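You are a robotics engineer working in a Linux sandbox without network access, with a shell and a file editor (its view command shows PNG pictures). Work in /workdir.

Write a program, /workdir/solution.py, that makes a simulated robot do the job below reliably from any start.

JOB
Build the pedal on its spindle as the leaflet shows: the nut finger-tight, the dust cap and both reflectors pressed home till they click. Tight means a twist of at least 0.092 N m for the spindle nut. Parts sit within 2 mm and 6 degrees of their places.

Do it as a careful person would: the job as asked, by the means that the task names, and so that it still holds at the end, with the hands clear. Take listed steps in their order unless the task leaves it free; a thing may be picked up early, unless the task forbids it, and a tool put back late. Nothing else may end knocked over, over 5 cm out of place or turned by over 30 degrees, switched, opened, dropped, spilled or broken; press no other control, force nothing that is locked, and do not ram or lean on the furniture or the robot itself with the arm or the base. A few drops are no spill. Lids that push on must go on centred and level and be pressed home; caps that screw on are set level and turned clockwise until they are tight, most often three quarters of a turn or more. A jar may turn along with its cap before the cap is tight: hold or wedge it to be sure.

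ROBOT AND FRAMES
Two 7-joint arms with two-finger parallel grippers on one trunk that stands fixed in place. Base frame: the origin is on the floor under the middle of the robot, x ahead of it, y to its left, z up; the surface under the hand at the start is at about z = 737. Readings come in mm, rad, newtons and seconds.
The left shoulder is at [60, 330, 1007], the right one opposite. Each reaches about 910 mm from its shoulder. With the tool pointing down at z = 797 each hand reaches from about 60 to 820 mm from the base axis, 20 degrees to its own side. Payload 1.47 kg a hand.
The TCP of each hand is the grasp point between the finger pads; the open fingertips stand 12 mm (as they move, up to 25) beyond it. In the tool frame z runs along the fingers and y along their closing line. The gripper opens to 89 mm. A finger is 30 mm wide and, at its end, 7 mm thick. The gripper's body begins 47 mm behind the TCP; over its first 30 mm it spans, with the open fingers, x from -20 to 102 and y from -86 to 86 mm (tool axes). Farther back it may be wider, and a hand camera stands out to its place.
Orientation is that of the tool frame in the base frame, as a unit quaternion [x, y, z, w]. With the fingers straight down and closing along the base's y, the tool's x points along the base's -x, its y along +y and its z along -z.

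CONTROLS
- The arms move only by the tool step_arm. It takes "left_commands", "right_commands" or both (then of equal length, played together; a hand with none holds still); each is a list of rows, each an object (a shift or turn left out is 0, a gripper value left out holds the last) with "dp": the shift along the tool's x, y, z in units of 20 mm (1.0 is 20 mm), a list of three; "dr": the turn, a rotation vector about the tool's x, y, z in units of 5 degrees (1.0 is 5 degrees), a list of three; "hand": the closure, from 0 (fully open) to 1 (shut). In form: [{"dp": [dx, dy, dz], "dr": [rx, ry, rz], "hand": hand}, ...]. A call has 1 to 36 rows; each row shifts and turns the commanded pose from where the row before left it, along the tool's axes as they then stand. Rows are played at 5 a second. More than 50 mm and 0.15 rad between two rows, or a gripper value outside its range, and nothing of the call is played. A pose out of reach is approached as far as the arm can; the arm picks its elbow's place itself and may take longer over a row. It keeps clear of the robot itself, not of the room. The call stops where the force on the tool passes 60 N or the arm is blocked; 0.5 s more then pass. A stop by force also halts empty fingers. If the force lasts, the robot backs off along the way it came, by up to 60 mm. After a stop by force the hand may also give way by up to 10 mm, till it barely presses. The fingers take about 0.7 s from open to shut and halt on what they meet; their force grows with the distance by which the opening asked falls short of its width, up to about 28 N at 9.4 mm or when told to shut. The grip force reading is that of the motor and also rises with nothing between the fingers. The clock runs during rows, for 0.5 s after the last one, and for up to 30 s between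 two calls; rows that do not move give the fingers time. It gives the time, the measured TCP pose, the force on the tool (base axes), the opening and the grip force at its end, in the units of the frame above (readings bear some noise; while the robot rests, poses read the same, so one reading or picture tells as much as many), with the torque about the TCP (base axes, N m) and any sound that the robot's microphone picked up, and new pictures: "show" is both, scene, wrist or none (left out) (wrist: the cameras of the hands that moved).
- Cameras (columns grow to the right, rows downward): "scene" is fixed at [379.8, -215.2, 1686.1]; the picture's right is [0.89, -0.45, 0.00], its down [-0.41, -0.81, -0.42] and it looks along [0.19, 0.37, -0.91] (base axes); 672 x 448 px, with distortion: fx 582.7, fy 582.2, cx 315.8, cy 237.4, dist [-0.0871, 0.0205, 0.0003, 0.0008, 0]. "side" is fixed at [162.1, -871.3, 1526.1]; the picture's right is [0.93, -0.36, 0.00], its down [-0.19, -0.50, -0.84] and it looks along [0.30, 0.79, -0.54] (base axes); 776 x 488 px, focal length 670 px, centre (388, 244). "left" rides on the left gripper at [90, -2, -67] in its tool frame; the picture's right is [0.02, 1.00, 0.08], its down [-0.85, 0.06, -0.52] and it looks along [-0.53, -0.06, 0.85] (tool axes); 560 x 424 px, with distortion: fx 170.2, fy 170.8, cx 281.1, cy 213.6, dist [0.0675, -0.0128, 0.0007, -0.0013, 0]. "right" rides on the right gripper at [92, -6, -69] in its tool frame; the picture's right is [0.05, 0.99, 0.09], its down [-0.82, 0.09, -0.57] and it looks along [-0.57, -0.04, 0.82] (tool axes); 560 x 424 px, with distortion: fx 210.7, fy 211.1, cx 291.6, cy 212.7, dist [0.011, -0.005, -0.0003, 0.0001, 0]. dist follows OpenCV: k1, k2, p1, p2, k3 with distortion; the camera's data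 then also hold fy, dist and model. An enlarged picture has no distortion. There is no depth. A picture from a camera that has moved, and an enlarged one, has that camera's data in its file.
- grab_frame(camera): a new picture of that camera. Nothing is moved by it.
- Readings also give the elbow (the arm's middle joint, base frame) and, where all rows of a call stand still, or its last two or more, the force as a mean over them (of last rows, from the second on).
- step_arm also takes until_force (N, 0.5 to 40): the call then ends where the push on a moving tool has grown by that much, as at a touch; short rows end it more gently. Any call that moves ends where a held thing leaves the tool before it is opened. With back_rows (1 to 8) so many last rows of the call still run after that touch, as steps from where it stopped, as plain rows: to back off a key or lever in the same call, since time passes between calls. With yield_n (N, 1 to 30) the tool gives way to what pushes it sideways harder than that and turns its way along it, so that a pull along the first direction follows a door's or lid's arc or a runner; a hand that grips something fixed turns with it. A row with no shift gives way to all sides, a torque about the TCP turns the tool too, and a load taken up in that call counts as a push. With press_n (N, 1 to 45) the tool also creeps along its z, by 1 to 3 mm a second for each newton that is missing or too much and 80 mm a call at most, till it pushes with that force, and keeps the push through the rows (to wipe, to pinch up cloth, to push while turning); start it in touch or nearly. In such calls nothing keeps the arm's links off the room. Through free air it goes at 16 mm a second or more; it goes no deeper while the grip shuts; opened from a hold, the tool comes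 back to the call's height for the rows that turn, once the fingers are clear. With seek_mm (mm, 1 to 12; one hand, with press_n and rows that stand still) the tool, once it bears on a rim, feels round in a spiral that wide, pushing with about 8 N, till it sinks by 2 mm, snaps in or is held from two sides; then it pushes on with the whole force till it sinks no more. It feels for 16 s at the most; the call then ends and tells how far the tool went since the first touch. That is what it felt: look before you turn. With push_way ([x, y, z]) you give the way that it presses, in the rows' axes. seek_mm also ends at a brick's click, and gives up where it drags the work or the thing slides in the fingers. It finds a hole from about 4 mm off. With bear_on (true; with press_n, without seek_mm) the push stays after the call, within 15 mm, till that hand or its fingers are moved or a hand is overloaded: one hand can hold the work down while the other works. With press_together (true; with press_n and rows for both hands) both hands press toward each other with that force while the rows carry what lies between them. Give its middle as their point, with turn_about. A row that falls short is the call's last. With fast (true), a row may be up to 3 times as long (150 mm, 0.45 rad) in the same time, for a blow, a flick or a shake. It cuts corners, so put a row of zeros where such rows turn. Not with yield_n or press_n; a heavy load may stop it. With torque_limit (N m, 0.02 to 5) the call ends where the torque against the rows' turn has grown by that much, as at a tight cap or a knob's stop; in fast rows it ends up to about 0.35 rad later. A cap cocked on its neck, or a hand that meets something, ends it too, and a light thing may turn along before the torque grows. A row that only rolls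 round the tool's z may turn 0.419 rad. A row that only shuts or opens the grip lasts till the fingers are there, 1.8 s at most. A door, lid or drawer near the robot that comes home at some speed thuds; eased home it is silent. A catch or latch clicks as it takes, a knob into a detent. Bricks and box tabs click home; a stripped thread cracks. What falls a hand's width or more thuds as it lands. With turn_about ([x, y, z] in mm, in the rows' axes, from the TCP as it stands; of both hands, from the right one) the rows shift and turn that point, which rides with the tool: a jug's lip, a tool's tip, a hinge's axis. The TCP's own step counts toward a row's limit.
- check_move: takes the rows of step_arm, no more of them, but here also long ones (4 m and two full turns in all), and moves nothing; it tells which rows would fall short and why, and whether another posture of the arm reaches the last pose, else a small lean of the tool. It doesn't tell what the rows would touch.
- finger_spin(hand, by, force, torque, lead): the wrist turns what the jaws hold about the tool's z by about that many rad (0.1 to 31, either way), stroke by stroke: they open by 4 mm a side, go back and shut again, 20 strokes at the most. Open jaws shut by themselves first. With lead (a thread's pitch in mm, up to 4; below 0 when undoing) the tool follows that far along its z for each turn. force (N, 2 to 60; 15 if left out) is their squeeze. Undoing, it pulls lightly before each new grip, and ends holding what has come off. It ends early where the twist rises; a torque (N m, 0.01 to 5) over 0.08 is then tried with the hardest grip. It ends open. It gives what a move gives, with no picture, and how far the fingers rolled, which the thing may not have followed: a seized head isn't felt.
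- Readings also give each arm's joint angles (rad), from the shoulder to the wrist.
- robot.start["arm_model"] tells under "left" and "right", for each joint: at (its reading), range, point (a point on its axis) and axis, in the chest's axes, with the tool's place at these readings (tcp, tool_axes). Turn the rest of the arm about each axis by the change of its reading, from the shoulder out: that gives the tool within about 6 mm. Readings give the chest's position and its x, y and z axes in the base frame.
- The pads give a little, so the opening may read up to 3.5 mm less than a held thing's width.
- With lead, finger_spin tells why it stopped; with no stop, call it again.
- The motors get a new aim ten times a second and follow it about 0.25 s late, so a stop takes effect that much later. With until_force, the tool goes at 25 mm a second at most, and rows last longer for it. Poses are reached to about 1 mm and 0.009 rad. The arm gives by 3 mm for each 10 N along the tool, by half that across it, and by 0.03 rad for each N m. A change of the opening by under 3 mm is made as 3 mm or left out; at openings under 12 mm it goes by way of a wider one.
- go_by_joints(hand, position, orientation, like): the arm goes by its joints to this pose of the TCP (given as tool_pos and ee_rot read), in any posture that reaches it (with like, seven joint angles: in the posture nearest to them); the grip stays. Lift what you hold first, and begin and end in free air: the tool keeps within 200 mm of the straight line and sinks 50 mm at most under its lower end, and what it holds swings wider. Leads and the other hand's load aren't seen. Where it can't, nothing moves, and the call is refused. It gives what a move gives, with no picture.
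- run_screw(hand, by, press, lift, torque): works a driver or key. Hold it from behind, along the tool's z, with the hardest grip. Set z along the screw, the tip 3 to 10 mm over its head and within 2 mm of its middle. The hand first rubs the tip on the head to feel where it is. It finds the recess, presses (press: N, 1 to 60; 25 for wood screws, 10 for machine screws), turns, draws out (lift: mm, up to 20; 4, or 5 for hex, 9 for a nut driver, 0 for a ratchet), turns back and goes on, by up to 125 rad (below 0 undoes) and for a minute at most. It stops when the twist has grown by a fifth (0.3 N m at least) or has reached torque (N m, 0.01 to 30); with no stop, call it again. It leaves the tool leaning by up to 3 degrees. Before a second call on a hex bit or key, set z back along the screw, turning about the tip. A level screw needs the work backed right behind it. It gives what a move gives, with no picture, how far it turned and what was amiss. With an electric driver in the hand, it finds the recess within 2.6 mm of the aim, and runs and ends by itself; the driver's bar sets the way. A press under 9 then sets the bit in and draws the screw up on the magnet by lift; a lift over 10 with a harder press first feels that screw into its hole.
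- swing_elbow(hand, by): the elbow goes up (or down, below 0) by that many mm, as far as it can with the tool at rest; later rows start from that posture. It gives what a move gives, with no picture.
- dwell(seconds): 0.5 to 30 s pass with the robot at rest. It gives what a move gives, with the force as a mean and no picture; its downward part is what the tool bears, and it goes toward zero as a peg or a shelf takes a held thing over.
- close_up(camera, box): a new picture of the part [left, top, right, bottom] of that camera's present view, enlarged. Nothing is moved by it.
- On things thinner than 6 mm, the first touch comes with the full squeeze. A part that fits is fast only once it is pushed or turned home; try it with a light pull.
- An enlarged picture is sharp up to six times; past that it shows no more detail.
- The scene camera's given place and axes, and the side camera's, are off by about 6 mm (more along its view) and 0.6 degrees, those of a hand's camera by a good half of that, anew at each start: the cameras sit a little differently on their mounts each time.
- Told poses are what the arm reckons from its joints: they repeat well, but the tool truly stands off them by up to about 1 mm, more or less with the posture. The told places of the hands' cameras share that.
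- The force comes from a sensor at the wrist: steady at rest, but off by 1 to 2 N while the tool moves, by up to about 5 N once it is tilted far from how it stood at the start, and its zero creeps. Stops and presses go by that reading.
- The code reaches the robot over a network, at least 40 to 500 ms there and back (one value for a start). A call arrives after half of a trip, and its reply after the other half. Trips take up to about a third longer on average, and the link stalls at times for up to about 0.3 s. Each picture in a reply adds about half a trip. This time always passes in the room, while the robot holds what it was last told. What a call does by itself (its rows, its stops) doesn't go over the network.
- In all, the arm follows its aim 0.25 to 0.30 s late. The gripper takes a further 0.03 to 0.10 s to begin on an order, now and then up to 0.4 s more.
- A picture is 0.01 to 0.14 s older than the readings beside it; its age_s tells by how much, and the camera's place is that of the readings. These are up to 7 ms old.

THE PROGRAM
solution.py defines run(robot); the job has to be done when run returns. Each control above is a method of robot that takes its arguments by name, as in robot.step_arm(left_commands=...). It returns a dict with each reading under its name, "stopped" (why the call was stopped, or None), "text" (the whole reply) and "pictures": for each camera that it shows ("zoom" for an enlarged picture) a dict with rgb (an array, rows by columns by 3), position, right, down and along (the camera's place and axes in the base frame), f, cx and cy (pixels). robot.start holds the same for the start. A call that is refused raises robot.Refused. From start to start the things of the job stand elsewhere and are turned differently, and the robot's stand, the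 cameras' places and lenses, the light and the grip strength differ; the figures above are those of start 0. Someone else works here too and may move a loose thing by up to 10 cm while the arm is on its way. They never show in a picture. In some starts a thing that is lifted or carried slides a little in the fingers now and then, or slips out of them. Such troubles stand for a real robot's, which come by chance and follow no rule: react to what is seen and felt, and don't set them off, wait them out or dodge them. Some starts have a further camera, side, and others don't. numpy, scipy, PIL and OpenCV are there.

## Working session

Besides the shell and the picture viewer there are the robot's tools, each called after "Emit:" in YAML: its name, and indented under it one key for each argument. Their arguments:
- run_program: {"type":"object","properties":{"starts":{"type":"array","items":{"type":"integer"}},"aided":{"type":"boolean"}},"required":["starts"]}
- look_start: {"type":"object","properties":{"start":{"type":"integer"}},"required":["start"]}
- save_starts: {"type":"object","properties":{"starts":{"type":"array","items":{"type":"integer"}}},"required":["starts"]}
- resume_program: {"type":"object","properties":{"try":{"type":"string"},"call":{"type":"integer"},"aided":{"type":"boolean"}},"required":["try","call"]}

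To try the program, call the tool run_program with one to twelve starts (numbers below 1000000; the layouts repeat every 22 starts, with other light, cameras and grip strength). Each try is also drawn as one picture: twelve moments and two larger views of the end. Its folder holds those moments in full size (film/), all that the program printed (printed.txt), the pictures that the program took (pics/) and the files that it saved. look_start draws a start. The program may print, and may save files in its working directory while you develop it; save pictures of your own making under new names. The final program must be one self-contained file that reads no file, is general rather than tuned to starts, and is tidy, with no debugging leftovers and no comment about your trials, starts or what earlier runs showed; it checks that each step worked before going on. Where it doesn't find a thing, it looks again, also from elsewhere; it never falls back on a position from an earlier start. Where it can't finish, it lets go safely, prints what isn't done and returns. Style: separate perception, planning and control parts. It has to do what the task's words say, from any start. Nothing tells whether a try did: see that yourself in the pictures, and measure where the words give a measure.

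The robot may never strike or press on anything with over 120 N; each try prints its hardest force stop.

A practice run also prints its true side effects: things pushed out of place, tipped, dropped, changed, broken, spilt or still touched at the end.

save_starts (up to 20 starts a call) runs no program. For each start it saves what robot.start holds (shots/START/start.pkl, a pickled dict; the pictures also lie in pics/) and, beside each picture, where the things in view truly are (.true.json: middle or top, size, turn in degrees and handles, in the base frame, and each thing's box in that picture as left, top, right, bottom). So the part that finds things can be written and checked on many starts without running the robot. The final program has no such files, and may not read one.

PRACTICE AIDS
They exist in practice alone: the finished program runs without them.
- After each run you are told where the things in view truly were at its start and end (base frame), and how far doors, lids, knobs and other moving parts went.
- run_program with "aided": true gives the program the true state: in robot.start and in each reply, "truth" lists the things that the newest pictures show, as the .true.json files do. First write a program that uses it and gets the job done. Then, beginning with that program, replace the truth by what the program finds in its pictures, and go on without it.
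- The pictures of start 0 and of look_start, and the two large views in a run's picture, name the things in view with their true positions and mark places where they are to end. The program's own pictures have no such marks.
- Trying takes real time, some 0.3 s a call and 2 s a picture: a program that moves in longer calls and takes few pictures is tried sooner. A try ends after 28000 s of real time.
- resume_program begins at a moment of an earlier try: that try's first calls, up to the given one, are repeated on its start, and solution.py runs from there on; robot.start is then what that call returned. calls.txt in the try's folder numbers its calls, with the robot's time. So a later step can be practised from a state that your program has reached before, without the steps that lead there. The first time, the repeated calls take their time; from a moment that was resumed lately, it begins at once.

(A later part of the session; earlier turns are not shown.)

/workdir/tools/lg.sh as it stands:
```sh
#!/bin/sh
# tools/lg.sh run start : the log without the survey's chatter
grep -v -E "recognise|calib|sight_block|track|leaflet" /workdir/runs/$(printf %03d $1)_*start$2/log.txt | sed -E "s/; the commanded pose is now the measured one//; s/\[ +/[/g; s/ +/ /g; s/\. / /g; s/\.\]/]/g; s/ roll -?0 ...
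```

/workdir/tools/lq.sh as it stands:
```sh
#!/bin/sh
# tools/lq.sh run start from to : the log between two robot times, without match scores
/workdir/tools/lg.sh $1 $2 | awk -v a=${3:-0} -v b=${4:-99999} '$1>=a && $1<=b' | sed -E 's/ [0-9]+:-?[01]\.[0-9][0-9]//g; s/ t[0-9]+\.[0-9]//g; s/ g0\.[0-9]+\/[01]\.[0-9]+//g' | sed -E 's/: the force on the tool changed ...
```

Emit:
run_program:
  starts: [97,119,141,112,113,114,115,116,117,118,121,123]

```text
start 97: the program ran to its end; ended at 954 s after 622 calls; force stops 0; side effects: none; picture: runs/039_start97/film.png
truly, at the start (base frame, mm): pedal seal middle [590.0, 109.0, 752.0], turned 96.0 degrees; red sealed bearing middle [589.0, -162.0, 753.0], turned -89.0 degrees; pedal body middle [669.0, 207.0, 769.0], turned -129.0 degrees; green sealed bearing middle [655.0, 108.0, 753.0], turned -89.0 degrees; spindle nut middle [504.0, 134.0, 735.0], turned -42.0 degrees; dust cap middle [850.0, 65.0, 745.0], turned 137.0 degrees; pedal reflector middle [738.0, -100.0, 766.0], turned -94.0 degrees; pedal reflector middle [732.0, -189.0, 766.0], turned 83.0 degrees; scrap tray middle [808.0, -721.0, 744.0], turned -87.0 degrees; rusty bearing middle [798.0, -826.0, 755.0], turned 93.0 degrees
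truly, at the end (base frame, mm): pedal seal middle [642.0, -27.0, 781.0], turned 151.0 degrees; red sealed bearing middle [641.0, -26.0, 786.0], turned -49.0 degrees; pedal body middle [641.0, -27.0, 819.0], turned 99.0 degrees; green sealed bearing middle [656.0, 108.0, 753.0], turned -89.0 degrees; spindle nut middle [504.0, 134.0, 735.0], turned -42.0 degrees; dust cap middle [850.0, 65.0, 745.0], turned 137.0 degrees; pedal reflector middle [738.0, -100.0, 766.0], turned -94.0 degrees; pedal reflector middle [732.0, -188.0, 766.0], turned 83.0 degrees
seal: fitted
red bearing: fitted
body: the body did not stay square to the board
body: the body did not stay square to the board
body: the body did not stay square to the board
body: the body did not stay square to the board
body: the body did not stay square to the board
Stopped, as the body could not be fitted. Not done: body, green bearing, nut, dust cap, first reflector, second reflector.
real 1086 cpu 184 views 128 elbow 381.9

start 119: the program ran to its end; ended at 1105 s after 738 calls; force stops 0; side effects: none; picture: runs/039_start119/film.png
truly, at the start (base frame, mm): pedal seal middle [590.0, 108.0, 752.0], turned 96.0 degrees; red sealed bearing middle [589.0, -162.0, 753.0], turned -89.0 degrees; pedal body middle [669.0, 207.0, 769.0], turned -129.0 degrees; green sealed bearing middle [655.0, 108.0, 753.0], turned -89.0 degrees; spindle nut middle [504.0, 133.0, 735.0], turned -42.0 degrees; dust cap middle [844.0, 64.0, 741.0], turned 137.0 degrees; pedal reflector middle [738.0, -100.0, 766.0], turned -94.0 degrees; pedal reflector middle [732.0, -189.0, 766.0], turned 83.0 degrees; spindle block middle [641.0, -27.0, 804.0], turned -90.0 degrees
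truly, at the end (base frame, mm): pedal seal middle [643.0, -25.0, 781.0], turned 76.0 degrees; red sealed bearing middle [643.0, -25.0, 786.0], turned -66.0 degrees; pedal body middle [643.0, -25.0, 818.0], turned 91.0 degrees; green sealed bearing middle [643.0, -25.0, 853.0], turned -50.0 degrees; spindle nut middle [643.0, -25.0, 861.0], turned 92.0 degrees; dust cap middle [643.0, -25.0, 862.0], turned -52.0 degrees; pedal reflector middle [642.0, 13.0, 821.0], turned -88.0 degrees; pedal reflector middle [643.0, -64.0, 822.0], turned 91.0 degrees
seal: fitted
red bearing: fitted
body: fitted
green bearing: fitted
nut: fitted
dust cap: fitted
first reflector: fitted
second reflector: fitted
real 1360 cpu 132 views 101 elbow 425.3

start 141: the program ran to its end; ended at 1226 s after 745 calls; force stops 0; side effects: none; picture: runs/039_start141/film.png
truly, at the start (base frame, mm): pedal seal middle [590.0, 108.0, 752.0], turned 96.0 degrees; red sealed bearing middle [589.0, -162.0, 753.0], turned -89.0 degrees; pedal body middle [669.0, 207.0, 769.0], turned -129.0 degrees; green sealed bearing middle [655.0, 108.0, 753.0], turned -89.0 degrees; spindle nut middle [504.0, 133.0, 735.0], turned -42.0 degrees; dust cap middle [850.0, 64.0, 745.0], turned 135.0 degrees; pedal reflector middle [738.0, -100.0, 766.0], turned -94.0 degrees; pedal reflector middle [732.0, -189.0, 766.0], turned 83.0 degrees; spindle block middle [641.0, -27.0, 804.0], turned -90.0 degrees; pedal board middle [669.0, -27.0, 743.0], turned -90.0 degrees
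truly, at the end (base frame, mm): pedal seal middle [642.0, -26.0, 781.0], turned 33.0 degrees; red sealed bearing middle [642.0, -26.0, 786.0], turned -14.0 degrees; pedal body middle [642.0, -26.0, 819.0], turned 96.0 degrees; green sealed bearing middle [656.0, 109.0, 753.0], turned -89.0 degrees; spindle nut middle [504.0, 133.0, 735.0], turned -42.0 degrees; dust cap middle [850.0, 64.0, 745.0], turned 135.0 degrees; pedal reflector middle [739.0, -99.0, 766.0], turned -94.0 degrees; pedal reflector middle [733.0, -188.0, 766.0], turned 83.0 degrees
seal: fitted
red bearing: the right hand did not get where it was sent
red bearing: the right hand did not get where it was sent
red bearing: the right hand did not get where it was sent
red bearing: fitted
body: the body did not stay square to the board
body: the body did not stay square to the board
body: the body did not stay square to the board
body: the body did not stay square to the board
body: the body did not stay square to the board
Stopped, as the body could not be fitted. Not done: body, green bearing, nut, dust cap, first reflector, second reflector.
real 1359 cpu 197 views 128 elbow 409.1

start 112: the program ran to its end; ended at 1494 s after 962 calls; force stops 0; side effects: none; picture: runs/039_start112/film.png
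truly, at the start (base frame, mm): pedal seal middle [673.0, 142.0, 758.0], turned 71.0 degrees; red sealed bearing middle [606.0, 143.0, 759.0], turned -91.0 degrees; pedal body middle [616.0, 237.0, 777.0], turned -144.0 degrees; green sealed bearing middle [603.0, -141.0, 760.0], turned 87.0 degrees; spindle nut middle [518.0, 87.0, 741.0], turned 93.0 degrees; dust cap middle [516.0, 159.0, 747.0], turned 60.0 degrees; pedal reflector middle [754.0, -126.0, 774.0], turned 80.0 degrees; pedal reflector middle [759.0, -168.0, 774.0], turned 72.0 degrees
truly, at the end (base frame, mm): pedal seal middle [666.0, 2.0, 790.0], turned 62.0 degrees; red sealed bearing middle [666.0, 2.0, 795.0], turned -97.0 degrees; pedal body middle [667.0, 2.0, 830.0], turned 97.0 degrees; green sealed bearing middle [609.0, -140.0, 760.0], turned 87.0 degrees; spindle nut middle [518.0, 87.0, 741.0], turned 93.0 degrees; dust cap middle [516.0, 159.0, 747.0], turned 60.0 degrees; pedal reflector middle [761.0, -124.0, 774.0], turned 80.0 degrees; pedal reflector middle [765.0, -167.0, 774.0], turned 72.0 degrees
seal: fitted
red bearing: fitted
body: the body did not stay square to the board
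body: the body did not stay square to the board
body: the body did not stay square to the board
body: the body did not stay square to the board
body: the body did not stay square to the board
Stopped, as the body could not be fitted. Not done: body, green bearing, nut, dust cap, first reflector, second reflector.
real 1654 cpu 200 views 130 elbow 446.9

start 113: the program ran to its end; ended at 1652 s after 1123 calls; force stops 0; side effects: none; picture: runs/039_start113/film.png
truly, at the start (base frame, mm): pedal seal middle [551.0, 58.0, 757.0], turned 87.0 degrees; red sealed bearing middle [616.0, 65.0, 758.0], turned -98.0 degrees; pedal body middle [475.0, 119.0, 774.0], turned 155.0 degrees; green sealed bearing middle [586.0, -210.0, 758.0], turned -65.0 degrees; spindle nut middle [674.0, 19.0, 752.0], turned -121.0 degrees; dust cap middle [721.0, -54.0, 757.0], turned -51.0 degrees; pedal reflector middle [723.0, -135.0, 772.0], turned 87.0 degrees; pedal reflector middle [750.0, -214.0, 772.0], turned 86.0 degrees; spindle block middle [619.0, -69.0, 809.0], turned -82.0 degrees
truly, at the end (base frame, mm): pedal seal middle [624.0, -66.0, 787.0], turned 89.0 degrees; red sealed bearing middle [624.0, -66.0, 791.0], turned -66.0 degrees; pedal body middle [624.0, -66.0, 824.0], turned 90.0 degrees; green sealed bearing middle [623.0, -66.0, 859.0], turned -3.0 degrees; spindle nut middle [678.0, 22.0, 752.0], turned -122.0 degrees; dust cap middle [726.0, -51.0, 757.0], turned -51.0 degrees; pedal reflector middle [727.0, -132.0, 772.0], turned 87.0 degrees; pedal reflector middle [755.0, -211.0, 772.0], turned 86.0 degrees
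seal: fitted
red bearing: fitted
body: the body did not stay square to the board
body: the body did not stay square to the board
body: fitted
green bearing: it did not come away in the fingers
green bearing: it has turned in the fingers
green bearing: the body did not stay square to the board
green bearing: the body did not stay square to the board
green bearing: the body did not stay square to the board
green bearing: the body did not stay square to the board
green bearing: the body did not stay square to the board
Stopped, as the green bearing could not be fitted. Not done: green bearing, nut, dust cap, first reflector, second reflector.
real 1961 cpu 304 views 188 elbow 401.1

start 114: the program ran to its end; ended at 1608 s after 952 calls; force stops 0; side effects: none; picture: runs/039_start114/film.png
truly, at the start (base frame, mm): pedal seal middle [573.0, 102.0, 755.0], turned 98.0 degrees; red sealed bearing middle [642.0, 99.0, 756.0], turned 65.0 degrees; pedal body middle [788.0, 149.0, 774.0], turned -96.0 degrees; green sealed bearing middle [559.0, -178.0, 757.0], turned 89.0 degrees; spindle nut middle [648.0, -135.0, 750.0], turned -100.0 degrees; dust cap middle [644.0, 140.0, 756.0], turned 137.0 degrees; pedal reflector middle [730.0, -159.0, 771.0], turned 82.0 degrees; pedal reflector middle [716.0, -207.0, 771.0], turned 113.0 degrees; spindle block middle [619.0, -41.0, 810.0], turned -93.0 degrees; pedal board middle [647.0, -42.0, 747.0], turned -93.0 degrees
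truly, at the end (base frame, mm): pedal seal middle [652.0, -39.0, 786.0], turned 34.0 degrees; red sealed bearing middle [652.0, -39.0, 791.0], turned 61.0 degrees; pedal body middle [653.0, -39.0, 825.0], turned -103.0 degrees; green sealed bearing middle [652.0, -39.0, 861.0], turned 101.0 degrees; spindle nut middle [652.0, -39.0, 869.0], turned 142.0 degrees; dust cap middle [460.0, 157.0, 750.0], turned -63.0 degrees; pedal reflector middle [771.0, -153.0, 771.0], turned 80.0 degrees; pedal reflector middle [757.0, -202.0, 771.0], turned 112.0 degrees
seal: fitted
red bearing: fitted
body: fitted
green bearing: fitted
nut: fitted
dust cap: it could not be taken from where it was last seen
dust cap: it did not go on
dust cap: the right hand did not get where it was sent
dust cap: it did not go on
dust cap: the right hand did not get where it was sent
dust cap: a move was refused (it found no way there; nothing moved)
dust cap: a move was refused (it found no way there; nothing moved)
dust cap: a move was refused (it found no way there; nothing moved)
dust cap: a move was refused (it found no way there; nothing moved)
dust cap: a move was refused (it found no way there; nothing moved)
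Stopped, as the dust cap could not be fitted. Not done: dust cap, first reflector, second reflector.
real 2080 cpu 188 views 122 elbow 372.0

start 115: the program ran to its end; ended at 1060 s after 724 calls; force stops 0; side effects: none; picture: runs/039_start115/film.png
truly, at the start (base frame, mm): pedal seal middle [571.0, -69.0, 769.0], turned 76.0 degrees; red sealed bearing middle [565.0, 199.0, 770.0], turned 70.0 degrees; pedal body middle [738.0, -156.0, 787.0], turned -108.0 degrees; green sealed bearing middle [630.0, 201.0, 770.0], turned 90.0 degrees; spindle nut middle [614.0, 226.0, 764.0], turned -61.0 degrees; dust cap middle [632.0, -151.0, 758.0], turned 67.0 degrees; pedal reflector middle [718.0, -38.0, 784.0], turned 97.0 degrees; pedal reflector middle [724.0, -69.0, 784.0], turned 91.0 degrees; spindle block middle [619.0, 66.0, 821.0], turned -89.0 degrees; pedal board middle [647.0, 67.0, 761.0], turned -89.0 degrees
truly, at the end (base frame, mm): pedal seal middle [625.0, 65.0, 799.0], turned 81.0 degrees; red sealed bearing middle [625.0, 65.0, 803.0], turned 68.0 degrees; pedal body middle [625.0, 65.0, 836.0], turned -98.0 degrees; green sealed bearing middle [635.0, 200.0, 770.0], turned 90.0 degrees; spindle nut middle [619.0, 225.0, 764.0], turned -61.0 degrees; dust cap middle [632.0, -151.0, 758.0], turned 67.0 degrees; pedal reflector middle [723.0, -39.0, 784.0], turned 97.0 degrees; pedal reflector middle [729.0, -71.0, 784.0], turned 91.0 degrees
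seal: fitted
red bearing: fitted
body: the body did not stay square to the board
body: the body did not stay square to the board
body: the body did not stay square to the board
body: the body did not stay square to the board
body: the body did not stay square to the board
Stopped, as the body could not be fitted. Not done: body, green bearing, nut, dust cap, first reflector, second reflector.
real 1234 cpu 189 views 129 elbow 418.0

start 116: the program ran to its end; ended at 1059 s after 762 calls; force stops 0; side effects: none; picture: runs/039_start116/film.png
truly, at the start (base frame, mm): pedal seal middle [556.0, 37.0, 770.0], turned -82.0 degrees; red sealed bearing middle [540.0, 311.0, 771.0], turned -85.0 degrees; pedal body middle [602.0, 357.0, 799.0], turned 7.0 degrees; green sealed bearing middle [606.0, 315.0, 772.0], turned 107.0 degrees; spindle nut middle [668.0, 47.0, 765.0], turned -36.0 degrees; dust cap middle [743.0, 286.0, 771.0], turned 77.0 degrees; pedal reflector middle [693.0, 83.0, 785.0], turned 94.0 degrees; pedal reflector middle [693.0, 34.0, 785.0], turned 107.0 degrees; spindle block middle [600.0, 177.0, 824.0], turned -87.0 degrees; pedal board middle [628.0, 179.0, 762.0], turned -87.0 degrees
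truly, at the end (base frame, mm): pedal seal middle [604.0, 174.0, 800.0], turned -69.0 degrees; red sealed bearing middle [605.0, 175.0, 805.0], turned -132.0 degrees; pedal body middle [604.0, 174.0, 838.0], turned -77.0 degrees; green sealed bearing middle [610.0, 313.0, 772.0], turned 107.0 degrees; spindle nut middle [672.0, 45.0, 765.0], turned -36.0 degrees; dust cap middle [747.0, 285.0, 771.0], turned 77.0 degrees; pedal reflector middle [697.0, 81.0, 785.0], turned 94.0 degrees; pedal reflector middle [698.0, 32.0, 785.0], turned 107.0 degrees; spindle block middle [604.0, 175.0, 824.0], turned -86.0 degrees; pedal board middle [632.0, 177.0, 762.0], turned -86.0 degrees
seal: fitted
red bearing: fitted
body: the body did not stay square to the board
body: the body did not stay square to the board
body: the body did not stay square to the board
body: the body did not stay square to the board
body: the body did not stay square to the board
Stopped, as the body could not be fitted. Not done: body, green bearing, nut, dust cap, first reflector, second reflector.
real 1278 cpu 195 views 133 elbow 526.0

start 117: the program ran to its end; ended at 1047 s after 707 calls; force stops 0; side effects: none; picture: runs/039_start117/film.png
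truly, at the start (base frame, mm): pedal seal middle [587.0, 75.0, 770.0], turned 107.0 degrees; red sealed bearing middle [590.0, -205.0, 771.0], turned -80.0 degrees; pedal body middle [559.0, 157.0, 788.0], turned 24.0 degrees; green sealed bearing middle [654.0, 76.0, 771.0], turned -71.0 degrees; spindle nut middle [634.0, -289.0, 753.0], turned -50.0 degrees; dust cap middle [514.0, -107.0, 759.0], turned 66.0 degrees; pedal reflector middle [727.0, -168.0, 785.0], turned 93.0 degrees; pedal reflector middle [745.0, -223.0, 785.0], turned -78.0 degrees; spindle block middle [642.0, -64.0, 824.0], turned -89.0 degrees; pedal board middle [670.0, -64.0, 761.0], turned -89.0 degrees
truly, at the end (base frame, mm): pedal seal middle [643.0, -63.0, 801.0], turned 134.0 degrees; red sealed bearing middle [643.0, -63.0, 805.0], turned -65.0 degrees; pedal body middle [643.0, -63.0, 839.0], turned 82.0 degrees; green sealed bearing middle [655.0, 77.0, 771.0], turned -71.0 degrees; spindle nut middle [634.0, -289.0, 753.0], turned -50.0 degrees; dust cap middle [514.0, -107.0, 759.0], turned 66.0 degrees; pedal reflector middle [728.0, -168.0, 785.0], turned 93.0 degrees; pedal reflector middle [746.0, -222.0, 785.0], turned -78.0 degrees
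seal: fitted
red bearing: fitted
body: the body did not stay square to the board
body: the body did not stay square to the board
body: the body did not stay square to the board
body: the body did not stay square to the board
body: the body did not stay square to the board
Stopped, as the body could not be fitted. Not done: body, green bearing, nut, dust cap, first reflector, second reflector.
real 1264 cpu 195 views 126 elbow 378.9

start 118: the program ran to its end; ended at 1137 s after 756 calls; force stops 0; side effects: none; picture: runs/039_start118/film.png
truly, at the start (base frame, mm): pedal seal middle [576.0, -236.0, 756.0], turned -101.0 degrees; red sealed bearing middle [555.0, 50.0, 757.0], turned -77.0 degrees; pedal body middle [746.0, -18.0, 787.0], turned 32.0 degrees; green sealed bearing middle [624.0, 55.0, 758.0], turned -79.0 degrees; spindle nut middle [487.0, -139.0, 739.0], turned 74.0 degrees; dust cap middle [524.0, -29.0, 757.0], turned -19.0 degrees; pedal reflector middle [751.0, -160.0, 772.0], turned 110.0 degrees; pedal reflector middle [722.0, -211.0, 772.0], turned 110.0 degrees; spindle block middle [620.0, -90.0, 812.0], turned -86.0 degrees
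truly, at the end (base frame, mm): pedal seal middle [621.0, -89.0, 788.0], turned -95.0 degrees; red sealed bearing middle [621.0, -89.0, 793.0], turned -95.0 degrees; pedal body middle [621.0, -89.0, 828.0], turned 86.0 degrees; green sealed bearing middle [625.0, 55.0, 758.0], turned -79.0 degrees; spindle nut middle [487.0, -139.0, 739.0], turned 74.0 degrees; dust cap middle [525.0, -29.0, 757.0], turned -19.0 degrees; pedal reflector middle [752.0, -159.0, 772.0], turned 110.0 degrees; pedal reflector middle [723.0, -211.0, 772.0], turned 110.0 degrees
seal: fitted
red bearing: fitted
body: the body did not stay square to the board
body: the body did not stay square to the board
body: the body did not stay square to the board
body: the body did not stay square to the board
body: the body did not stay square to the board
Stopped, as the body could not be fitted. Not done: body, green bearing, nut, dust cap, first reflector, second reflector.
real 1371 cpu 198 views 127 elbow 367.0

start 121: the program ran to its end; ended at 1885 s after 1301 calls; force stops 0; side effects: none; picture: runs/039_start121/film.png
truly, at the start (base frame, mm): pedal seal middle [508.0, -100.0, 769.0], turned 90.0 degrees; red sealed bearing middle [600.0, 169.0, 770.0], turned 83.0 degrees; pedal body middle [696.0, -64.0, 799.0], turned 113.0 degrees; green sealed bearing middle [663.0, 147.0, 770.0], turned 63.0 degrees; spindle nut middle [766.0, 86.0, 763.0], turned 81.0 degrees; dust cap middle [488.0, 128.0, 758.0], turned 150.0 degrees; pedal reflector middle [653.0, -119.0, 784.0], turned 70.0 degrees; pedal reflector middle [641.0, -142.0, 784.0], turned 81.0 degrees; spindle block middle [604.0, 18.0, 824.0], turned -109.0 degrees; pedal board middle [632.0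, 8.0, 760.0], turned -109.0 degrees
truly, at the end (base frame, mm): pedal seal middle [606.0, 19.0, 800.0], turned 153.0 degrees; red sealed bearing middle [606.0, 19.0, 805.0], turned 73.0 degrees; pedal body middle [606.0, 19.0, 839.0], turned 62.0 degrees; green sealed bearing middle [606.0, 19.0, 876.0], turned 48.0 degrees; spindle nut middle [606.0, 19.0, 884.0], turned -47.0 degrees; dust cap middle [606.0, 19.0, 884.0], turned 128.0 degrees; pedal reflector middle [587.0, -17.0, 842.0], turned 61.0 degrees; pedal reflector middle [642.0, -141.0, 784.0], turned 81.0 degrees
seal: fitted
red bearing: the right hand did not get where it was sent
red bearing: fitted
body: fitted
green bearing: fitted
nut: fitted
dust cap: fitted
first reflector: the body did not stay square to the board
first reflector: the body did not stay square to the board
first reflector: the body did not stay square to the board
first reflector: the body did not stay square to the board
first reflector: the body did not stay square to the board
Stopped, as the first reflector could not be fitted. Not done: first reflector, second reflector.
real 2155 cpu 273 views 187 elbow 426.0

start 123: the program ran to its end; ended at 1526 s after 1151 calls; force stops 0; side effects: none; picture: runs/039_start123/film.png
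truly, at the start (base frame, mm): pedal seal middle [561.0, 173.0, 756.0], turned -75.0 degrees; red sealed bearing middle [527.0, -110.0, 757.0], turned -80.0 degrees; pedal body middle [752.0, 248.0, 750.0], turned 135.0 degrees; green sealed bearing middle [630.0, 166.0, 757.0], turned -74.0 degrees; spindle nut middle [782.0, 21.0, 739.0], turned -115.0 degrees; dust cap middle [547.0, 119.0, 756.0], turned 20.0 degrees; pedal reflector middle [692.0, -76.0, 772.0], turned 76.0 degrees; pedal reflector middle [677.0, -108.0, 772.0], turned 65.0 degrees; spindle block middle [598.0, 26.0, 812.0], turned -97.0 degrees; pedal board middle [627.0, 22.0, 747.0], turned -97.0 degrees
truly, at the end (base frame, mm): pedal seal middle [602.0, 29.0, 788.0], turned -87.0 degrees; red sealed bearing middle [602.0, 29.0, 793.0], turned -60.0 degrees; pedal body middle [602.0, 29.0, 827.0], turned 91.0 degrees; green sealed bearing middle [602.0, 29.0, 864.0], turned -137.0 degrees; spindle nut middle [782.0, 21.0, 739.0], turned -115.0 degrees; dust cap middle [551.0, 122.0, 756.0], turned 20.0 degrees; pedal reflector middle [695.0, -73.0, 772.0], turned 76.0 degrees; pedal reflector middle [680.0, -106.0, 772.0], turned 65.0 degrees
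seal: fitted
red bearing: fitted
body: the right hand did not get where it was sent
body: the right hand did not get where it was sent
body: fitted
green bearing: the body did not stay square to the board
green bearing: the body did not stay square to the board
green bearing: the body did not stay square to the board
green bearing: the body did not stay square to the board
green bearing: the body did not stay square to the board
Stopped, as the green bearing could not be fitted. Not done: green bearing, nut, dust cap, first reflector, second reflector.
real 1665 cpu 245 views 162 elbow 404.8
```

```bash
cd /workdir; W=230 tools/lq.sh 39 117 | awk 'NR>0' | grep -n -i "swivel\|touch\|fixture\|SETBACK" | head -40; diff /tmp/src_035/40_planning.py src/40_planning.py | tail -40
```

```text
9:84 fixture True [641.11 -64.59 760.03] yaw 0.6
14:103 touch seal right cost 5.0 w 0 end [634 -65 833] face -179 lean 45 foot [-19.8 0 30 ]
16:127 fixture True [641.64 -64.31 760.68] yaw 0.7
18:127 touch seal right cost 4.9 w 0 end [635 -68 834] face -149 lean 45 foot [-19.8 0 30 ]
30:261 fixture True [642.62 -63.46 760.35] yaw 0.7
39:295 fixture True [642.82 -63.42 759.99] yaw 0.6
44:315 touch red bearing right cost 4.8 w 0 end [637 -67 839] face -149 lean 45 foot [-21.09 0 31.29]
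45:322 fixture True [642.53 -63.64 760.7 ] yaw 0.7
47:322 touch red bearing right cost 4.8 w 0 end [636 -67 840] face -149 lean 45 foot [-21.09 0 31.29]
50:367 fixture True [642.79 -63.59 760.75] yaw 0.7
58:418 fixture True [643.2 -63.15 760.93] yaw 0.6
63:453 touch body right cost 0.8 w 0 end [643 -63 908] face -134 lean -0 foot [0 0 108.1]
64:459 fixture True [642.69 -63.27 760.23] yaw 0.7 body [0.34 0.24 0.28] yaw 5.9
65:459 touch body right cost 1.0 w 31 end [643 -63 888] face -161 lean -0 foot [0 -0 88.04]
66:474 fixture True [643.13 -63.63 760.98] yaw 0.7 body [0.22 0.24 0 ] yaw 6.0
67:502 fixture True [643.49 -63.61 760.82] yaw 0.7 body [0.17 0.37 0 ] yaw 81.4
68:502 touch body right cost 1.1 w 31 end [644 -63 888] face -124 lean -0 foot [0 -0 88.04]
69:516 fixture True [642.84 -63.56 760.6 ] yaw 0.6 body [0.23 0.46 0 ] yaw 81.5
70:535 fixture True [643.04 -63.63 760.4 ] yaw 0.6 body [0.28 0.31 0 ] yaw 81.4
71:535 touch body right cost 1.1 w 31 end [643 -63 887] face -124 lean -0 foot [0 -0 88.04]
72:543 fixture True [642.98 -63.56 760.28] yaw 0.6 body [0.25 0.26 0 ] yaw 81.4
74:564 fixture True [642.98 -63.29 760.81] yaw 0.6 body [0.36 -0.03 0 ] yaw 81.0
75:564 touch body right cost 1.1 w 31 end [643 -63 888] face -124 lean -0 foot [0 -0 88.04]
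76:572 fixture True [642.89 -63.3 760.62] yaw 0.6 body [0.38 -0.05 0 ] yaw 81.0
77:591 fixture True [643.04 -63.33 760.58] yaw 0.6 body [0.26 0.41 0 ] yaw 81.5
78:591 SETBACK the body did not stay square to the board
79:591 touch body right cost 1.1 w 31 end [643 -63 888] face -124 lean -0 foot [0 -0 88.04]
80:600 fixture True [643.03 -63.33 760.45] yaw 0.6 body [0.16 0.44 0 ] yaw 81.6
81:619 fixture True [642.87 -63.16 760.49] yaw 0.6 body [0.06 0.31 0 ] yaw 81.3
82:619 touch body right cost 1.1 w 31 end [643 -63 888] face -124 lean -0 foot [0 -0 88.04]
83:627 fixture True [642.96 -63.29 760.79] yaw 0.6 body [0.11 0.35 0 ] yaw 81.3
85:648 fixture True [643.05 -63.27 760.91] yaw 0.6 body [0.36 -0.05 0 ] yaw 81.4
86:648 touch body right cost 1.1 w 31 end [643 -63 888] face -124 lean -0 foot [0 -0 88.04]
87:656 fixture True [643.16 -63.04 761.1 ] yaw 0.6 body [0.35 -0.07 0 ] yaw 81.4
88:675 fixture True [642.67 -63.55 760.48] yaw 0.6 body [0.53 0.15 0 ] yaw 81.5
89:675 touch body right cost 1.1 w 31 end [643 -63 887] face -124 lean -0 foot [0 -0 88.04]
90:683 fixture True [642.97 -63.47 760.74] yaw 0.6 body [0.51 0.12 0 ] yaw 81.4
91:702 fixture True [643.06 -63.33 760.67] yaw 0.6 body [0.09 0.07 0 ] yaw 81.1
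92:702 SETBACK the body did not stay square to the board
93:702 touch body right cost 1.1 w 31 end [643 -63 888] face -124 lean -0 foot [0 -0 88.04]
201,202c203,204
<         frame = finger_frame(part.shape.high[2] + 3, 0, np.degrees(lean), -12 * np.sign(lean) - 4 * np.sin(lean),
<                              4 - 4 * np.cos(lean), part.seat.opening)
---
>         frame = finger_frame(part.shape.high[2] + PUSH_GAP, 0, np.degrees(lean),
>                              -12 * np.sign(lean) - 4 * np.sin(lean), 4 - 4 * np.cos(lean), part.seat.opening)
271c273
<         rests = [rest @ flip for rest in part.rests[::3] for flip in part.flips if tilt(rest @ flip) < 100]
---
>         rests = [rest @ flip for rest in part.rests[::3] for flip in part.flips]
276c278
<                           for grip in self.pickings(room, side, part, endings[side], pose)] + [30])
---
>                           for grip in self.pickings(room, side, part, endings[side], pose)] + [25 + tilt(rest) / 12])
284,285c286,290
<     def transfer(self, part, side, held=None):
<         """The best way to get the part to its seat or nearer to it, or None. Side is the hand now in use."""
---
>     def transfer(self, part, side, held=None, change=0.0):
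>         """The best way to get the part to its seat or nearer to it, or None.
> 
>         Side is the hand now in use, held its grip on the part, and change the cost of using the other.
>         """
290c295,297
<         if all(plan.cost > 14 for plan in plans):
---
>         if held and held.misses > 1:
>             plans = self.detours(room, part, starts) or plans
>         elif all(plan.cost > 14 for plan in plans):
292c299
<         return cheapest(plans, side, 0.5)
---
>         return cheapest(plans, side, change)
315,317c322,323
<         width = body.holds[0].width
<         grip = Grip(finger_frame(body.holds[0].heights[0], 0, 0, 0, 5, width), width, width + 10, 0)
<         plan = self.touch(body, side, [grip], [body.pose @ turn(z=angle / 2) @ s for s in body.symmetries])
---
>         poses = [body.pose @ turn(z=angle / 2) @ s for s in body.symmetries]
>         plan = self.touch(body, side, grips_round(body.shape, body.holds[0]), poses)
```

```bash
cd /workdir && cat dev/log.py; cat tools/lq.sh tools/lf.sh
```

```text
# ---- dev logging (not part of the final program) ----
import time, pickle, sys
from PIL import Image
np.set_printoptions(precision=2, suppress=True, linewidth=220)
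_T0=time.time(); _W=[None]; _N=[0]; _LOG=open('log.txt','w')
def _p(*a):
    w=_W[0]; print(f"[{time.time()-_T0:.0f}/{time.process_time():.0f}/{w.arm.reply['time_s'] if w else 0:.0f}]",*a,file=_LOG,flush=True)
def _pose(P): return 'None' if P is None else f"{place(P)} yaw {heading(P[:3,0]):.1f} tilt {tilt(P):.1f}"
def _tool(P): return f"{place(P).round(0)} face {heading(np.cross(UP,P[:3,1])*-1):.0f} lean {np.degrees(np.arcsin(P[2,0])):.0f} roll {np.degrees(np.arcsin(P[2,1])):.0f}"
def _wrap(owner,name,after=None,before=None):
    f=owner[name] if isinstance(owner,dict) else getattr(owner,name)
    def g(*a,**k):
        if before: before(*a,**k)
        r=f(*a,**k)
        if after: after(r,*a,**k)
        return r
    if isinstance(owner,dict): owner[name]=g
    else: setattr(owner,name,g)
_G=globals(); _SC=[]; _LAST={}
_wrap(Worker,'__init__',lambda r,s,robot:_W.__setitem__(0,s))
def _look(v,s,points):
    _N[0]+=1; v.n=_N[0]
    pickle.dump(dict(jpg=cv2.imencode('.png',v.rgb.astype(np.uint8))[1],f=v.focal,c=v.centre,pose=v.pose,tool=s.arm.pose,width=s.arm.width,side=s.arm.side,
      held=s.part and (s.part.name,s.grip.frame),
      scene=s.scene and dict(block=s.scene.block,board=s.scene.board,scale=s.scene.scale,leaflet=s.scene.leaflet,parts=[(p.pose,p.mounted) for p in s.scene.parts])),open(f'v{v.n:03d}.pkl','wb'))
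_wrap(Worker,'look',_look)
def _mark(v,shape,pose,sc):
    w=_W[0]; name=next((p.name for p in w.scene.parts if p.shape is shape),'block') if w.scene else 'block0'
    _LAST.setdefault(v.n,{})[name]=(pose,sc); pickle.dump(_LAST,open('fits.pkl','wb'))
_wrap(_G,'match',lambda r,v,shape,*a,**k:(_SC.append(f'v{v.n}:{r[0]:.2f}'),_mark(v,shape,r[1],r[0])))
_wrap(_G,'measure',lambda r,vs,shape,*a,**k:(_SC.append(f'={r[0]:.2f} t{tilt(r[1]):.1f}'),[_mark(v,shape,r[1],r[0]) for v in vs]))
def _sc():
    s=' '.join(_SC); _SC.clear(); return s
def _truth(name):
    w=_W[0]; key={'seal':'pedal seal','red bearing':'red sealed','green bearing':'green sealed','body':'pedal body','nut':'spindle nut','first reflector':'reflector','second reflector':'reflector'}.get(name,name)
    return [(t['centre'],t['yaw'],t['tilt']) for t in _TR[0] if key in t['name']] or ''
_TR=[[]]
_wrap(_G,'camera_error',lambda r,s:_p('calib',round(r[0],2),place(r[1]@s[0][0].pose)-s[0][0].eye,rotation_vector(r[1])))
_wrap(_G,'sight_block',lambda r,*a:_p('sight_block',a[1],_sc()))
_wrap(_G,'size_block',lambda r,*a:_p('size_block',_pose(r[0]),round(r[1],4),_truth('block')))
_wrap(_G,'track_board',lambda r,v,sc:_p('track',_pose(sc.board),_pose(sc.block),_sc()))
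_wrap(_G,'find_leaflet',lambda r,v,sc:_p('leaflet',f'v{v.n}',_pose(r)))
_wrap(_G,'recognise',lambda r,v,sc,part,pt:_p('recognise',part.name,pt,'->',round(r[0],2),_pose(r[1]),_sc(),_truth(part.name)))
_wrap(_G,'measure_loose',lambda r,v,sc,part:_p('loose',part.name,r,part.middle,_pose(part.pose),'table',round(sc.table,1),_sc(),_truth(part.name)))
_wrap(_G,'measure_fixture',lambda r,v,sc:_p('fixture',r,_pose(sc.block),('body '+_pose(inverse(sc.block@sc.body.seat.home)@sc.body.pose)) if sc.body.mounted else '',_sc()))
_wrap(_G,'measure_mounted',lambda r,v,sc,part:_p('mounted',part.name,r,_pose(inverse(sc.home(part))@part.pose),'high',round(heading(-part.pose[:3,2])),_sc(),_truth(part.name)))
_wrap(_G,'measure_held',lambda r,v,tool,part,e,*a:_p('held',*(('None',) if r is None else ('d(tool)',place(r)-place(e),'rot',rotation_vector(r@inverse(e)))),_sc()))
def _plan(kind):
    return lambda r,s,part,*a,**k:_p(kind,part.name,None if r is None else f"{r.side} cost {r.cost:.1f} w {r.grip.width:.0f} "+(f"pick {_tool(part.pose@r.grip.frame)} " if kind=='transfer' and len(a)<2 else '')+f"end {_tool(r.end)} h {r.height} foot {place(inverse(r.grip.frame))}")
for _k in('transfer','touch'): _wrap(Planner,_k,_plan(_k))
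_PR=[None]
def _note(r,s,control,**k):
    reply=s.reply
    ex=[l[:200] for l in reply['text'].split('\n') if l and not l.startswith(('left_','right_','chest','time_s','left joints','right joints','stops so far','hardest press'))]
    if _PR[0] is not None:
        F=s.force-_PR[0][1]; _PR[0][2].append((f"{_PR[0][0]-s.measured[2,3]:.1f}:{F[2]:.0f}({F[0]:.0f},{F[1]:.0f})"+(lambda d:f">{d:.1f}" if abs(d)>=1.5 else "")(dot(place(s.measured)-place(_PR[0][3]),np.cross(UP,_PR[0][3][:3,1])))).replace('-0,','0,').replace('-0)','0)').replace('(0,0)','').replace(':-0',':0')+(str(ex) if ex else ''))
    elif ex and not _SW[0]: _p('   reply',s.side,ex,_tool(s.measured),'w',s.width,'F',s.force)
_wrap(Arm,'call',_note)
_SW=[0]; _EL=[0]
_wrap(Arm,'raise_elbow',lambda r,s:_SW.__setitem__(0,0),lambda s:_SW.__setitem__(0,1))
def _elb(r,s,c,**k):
    e=s.reply['left_elbow'][1]
    if e>410 and abs(e-_EL[-1])>12: _p('ELBOW',s.reply['left_elbow'],np.degrees(s.reply['left_joint angles']).round(0),_tool(s.pose),list(k)[-1]); _EL.append(e)
    _EL[0]=max(_EL[0],e)
_EL.append(0); _wrap(Arm,'call',_elb)
_wrap(Arm,'unwind',lambda r,s,p:_p('UNWIND',s.side,s.joints.round(0)))
_wrap(_G,'gauge',lambda r,v,sc,p:_SC.append(f'g{sc.gauged[-1]:.3f}/{sc.scale:.3f}'))
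def _pb(s,*a,**k): _PR[0]=(s.pose[2,3],s.force,[],s.pose)
def _pa(name):
    def f(r,s,*a,**k):
        L=_PR[0][2]; _PR[0]=None
        L=[x for i,x in enumerate(L) if not x.endswith(':0') or i==len(L)-1]
        _p(name,np.round(a[:3],1) if name=='press' else '',r if not isinstance(r,float) else round(r,1),' '.join(L),'w',s.width)
    return f
for _k in('press','work_free','is_held_down'): _wrap(Arm,_k,_pa(_k),_pb)
_wrap(Arm,'can_play',lambda r,s,p:r or _p('cannot play',_CM[0]))
_wrap(Arm,'reached',lambda r,s,p,t:r or _p('not reached',place(s.measured)-place(p),rotation_vector(inverse(p)@s.measured)))
_wrap(Setback,'__init__',lambda r,s,*a:_p('SETBACK',*a))
_CM=['']
class _Spy:
    def __init__(s,r): s.r=r
    def __getattr__(s,n):
        f=getattr(s.r,n)
        if n in('start','Refused'): return f
        def g(**k):
            r=f(**k)
            if 'truth' in r and n in('close_up','grab_frame'): _TR[0]=r['truth']
            if n=='check_move': _CM[0]=r['text'][:250]
            return r
        return g
_run=run
def run(robot):
    try: _run(_Spy(robot))
    finally: print('real',round(time.time()-_T0),'cpu',round(time.process_time()),'views',_N[0],'elbow',_EL[0])
#!/bin/sh
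# tools/lq.sh run start from to : the log between two robot times, without match scores
/workdir/tools/lg.sh $1 $2 | awk -v a=${3:-0} -v b=${4:-99999} '$1>=a && $1<=b' | sed -E 's/ [0-9]+:-?[01]\.[0-9][0-9]//g; s/ t[0-9]+\.[0-9]//g; s/ g0\.[0-9]+\/[01]\.[0-9]+//g' | sed -E 's/: the force on the tool changed[^]]*/ touch/; s/ =-?[01]\.[0-9]+//g' | cut -c1-${W:-280}
#!/bin/sh
# tools/lf.sh run start from to : the full log between two robot times
awk -F'[]/]' -v a=$3 -v b=$4 '$3>=a && $3<=b' /workdir/runs/$(printf %03d $1)_start$2/log.txt | sed -E 's/^\[[0-9]+\/[0-9]+\/([0-9]+)\]/\1/; s/ +/ /g; s/: the force on the tool changed[^]]*/ touch/; s/ roll -?0//g; s/ tilt 0.0//g; s/(h [0-9]+\.[0-9])[0-9]+/\1/' | grep -v "not reached" | cut -c1-${W:-230}
```

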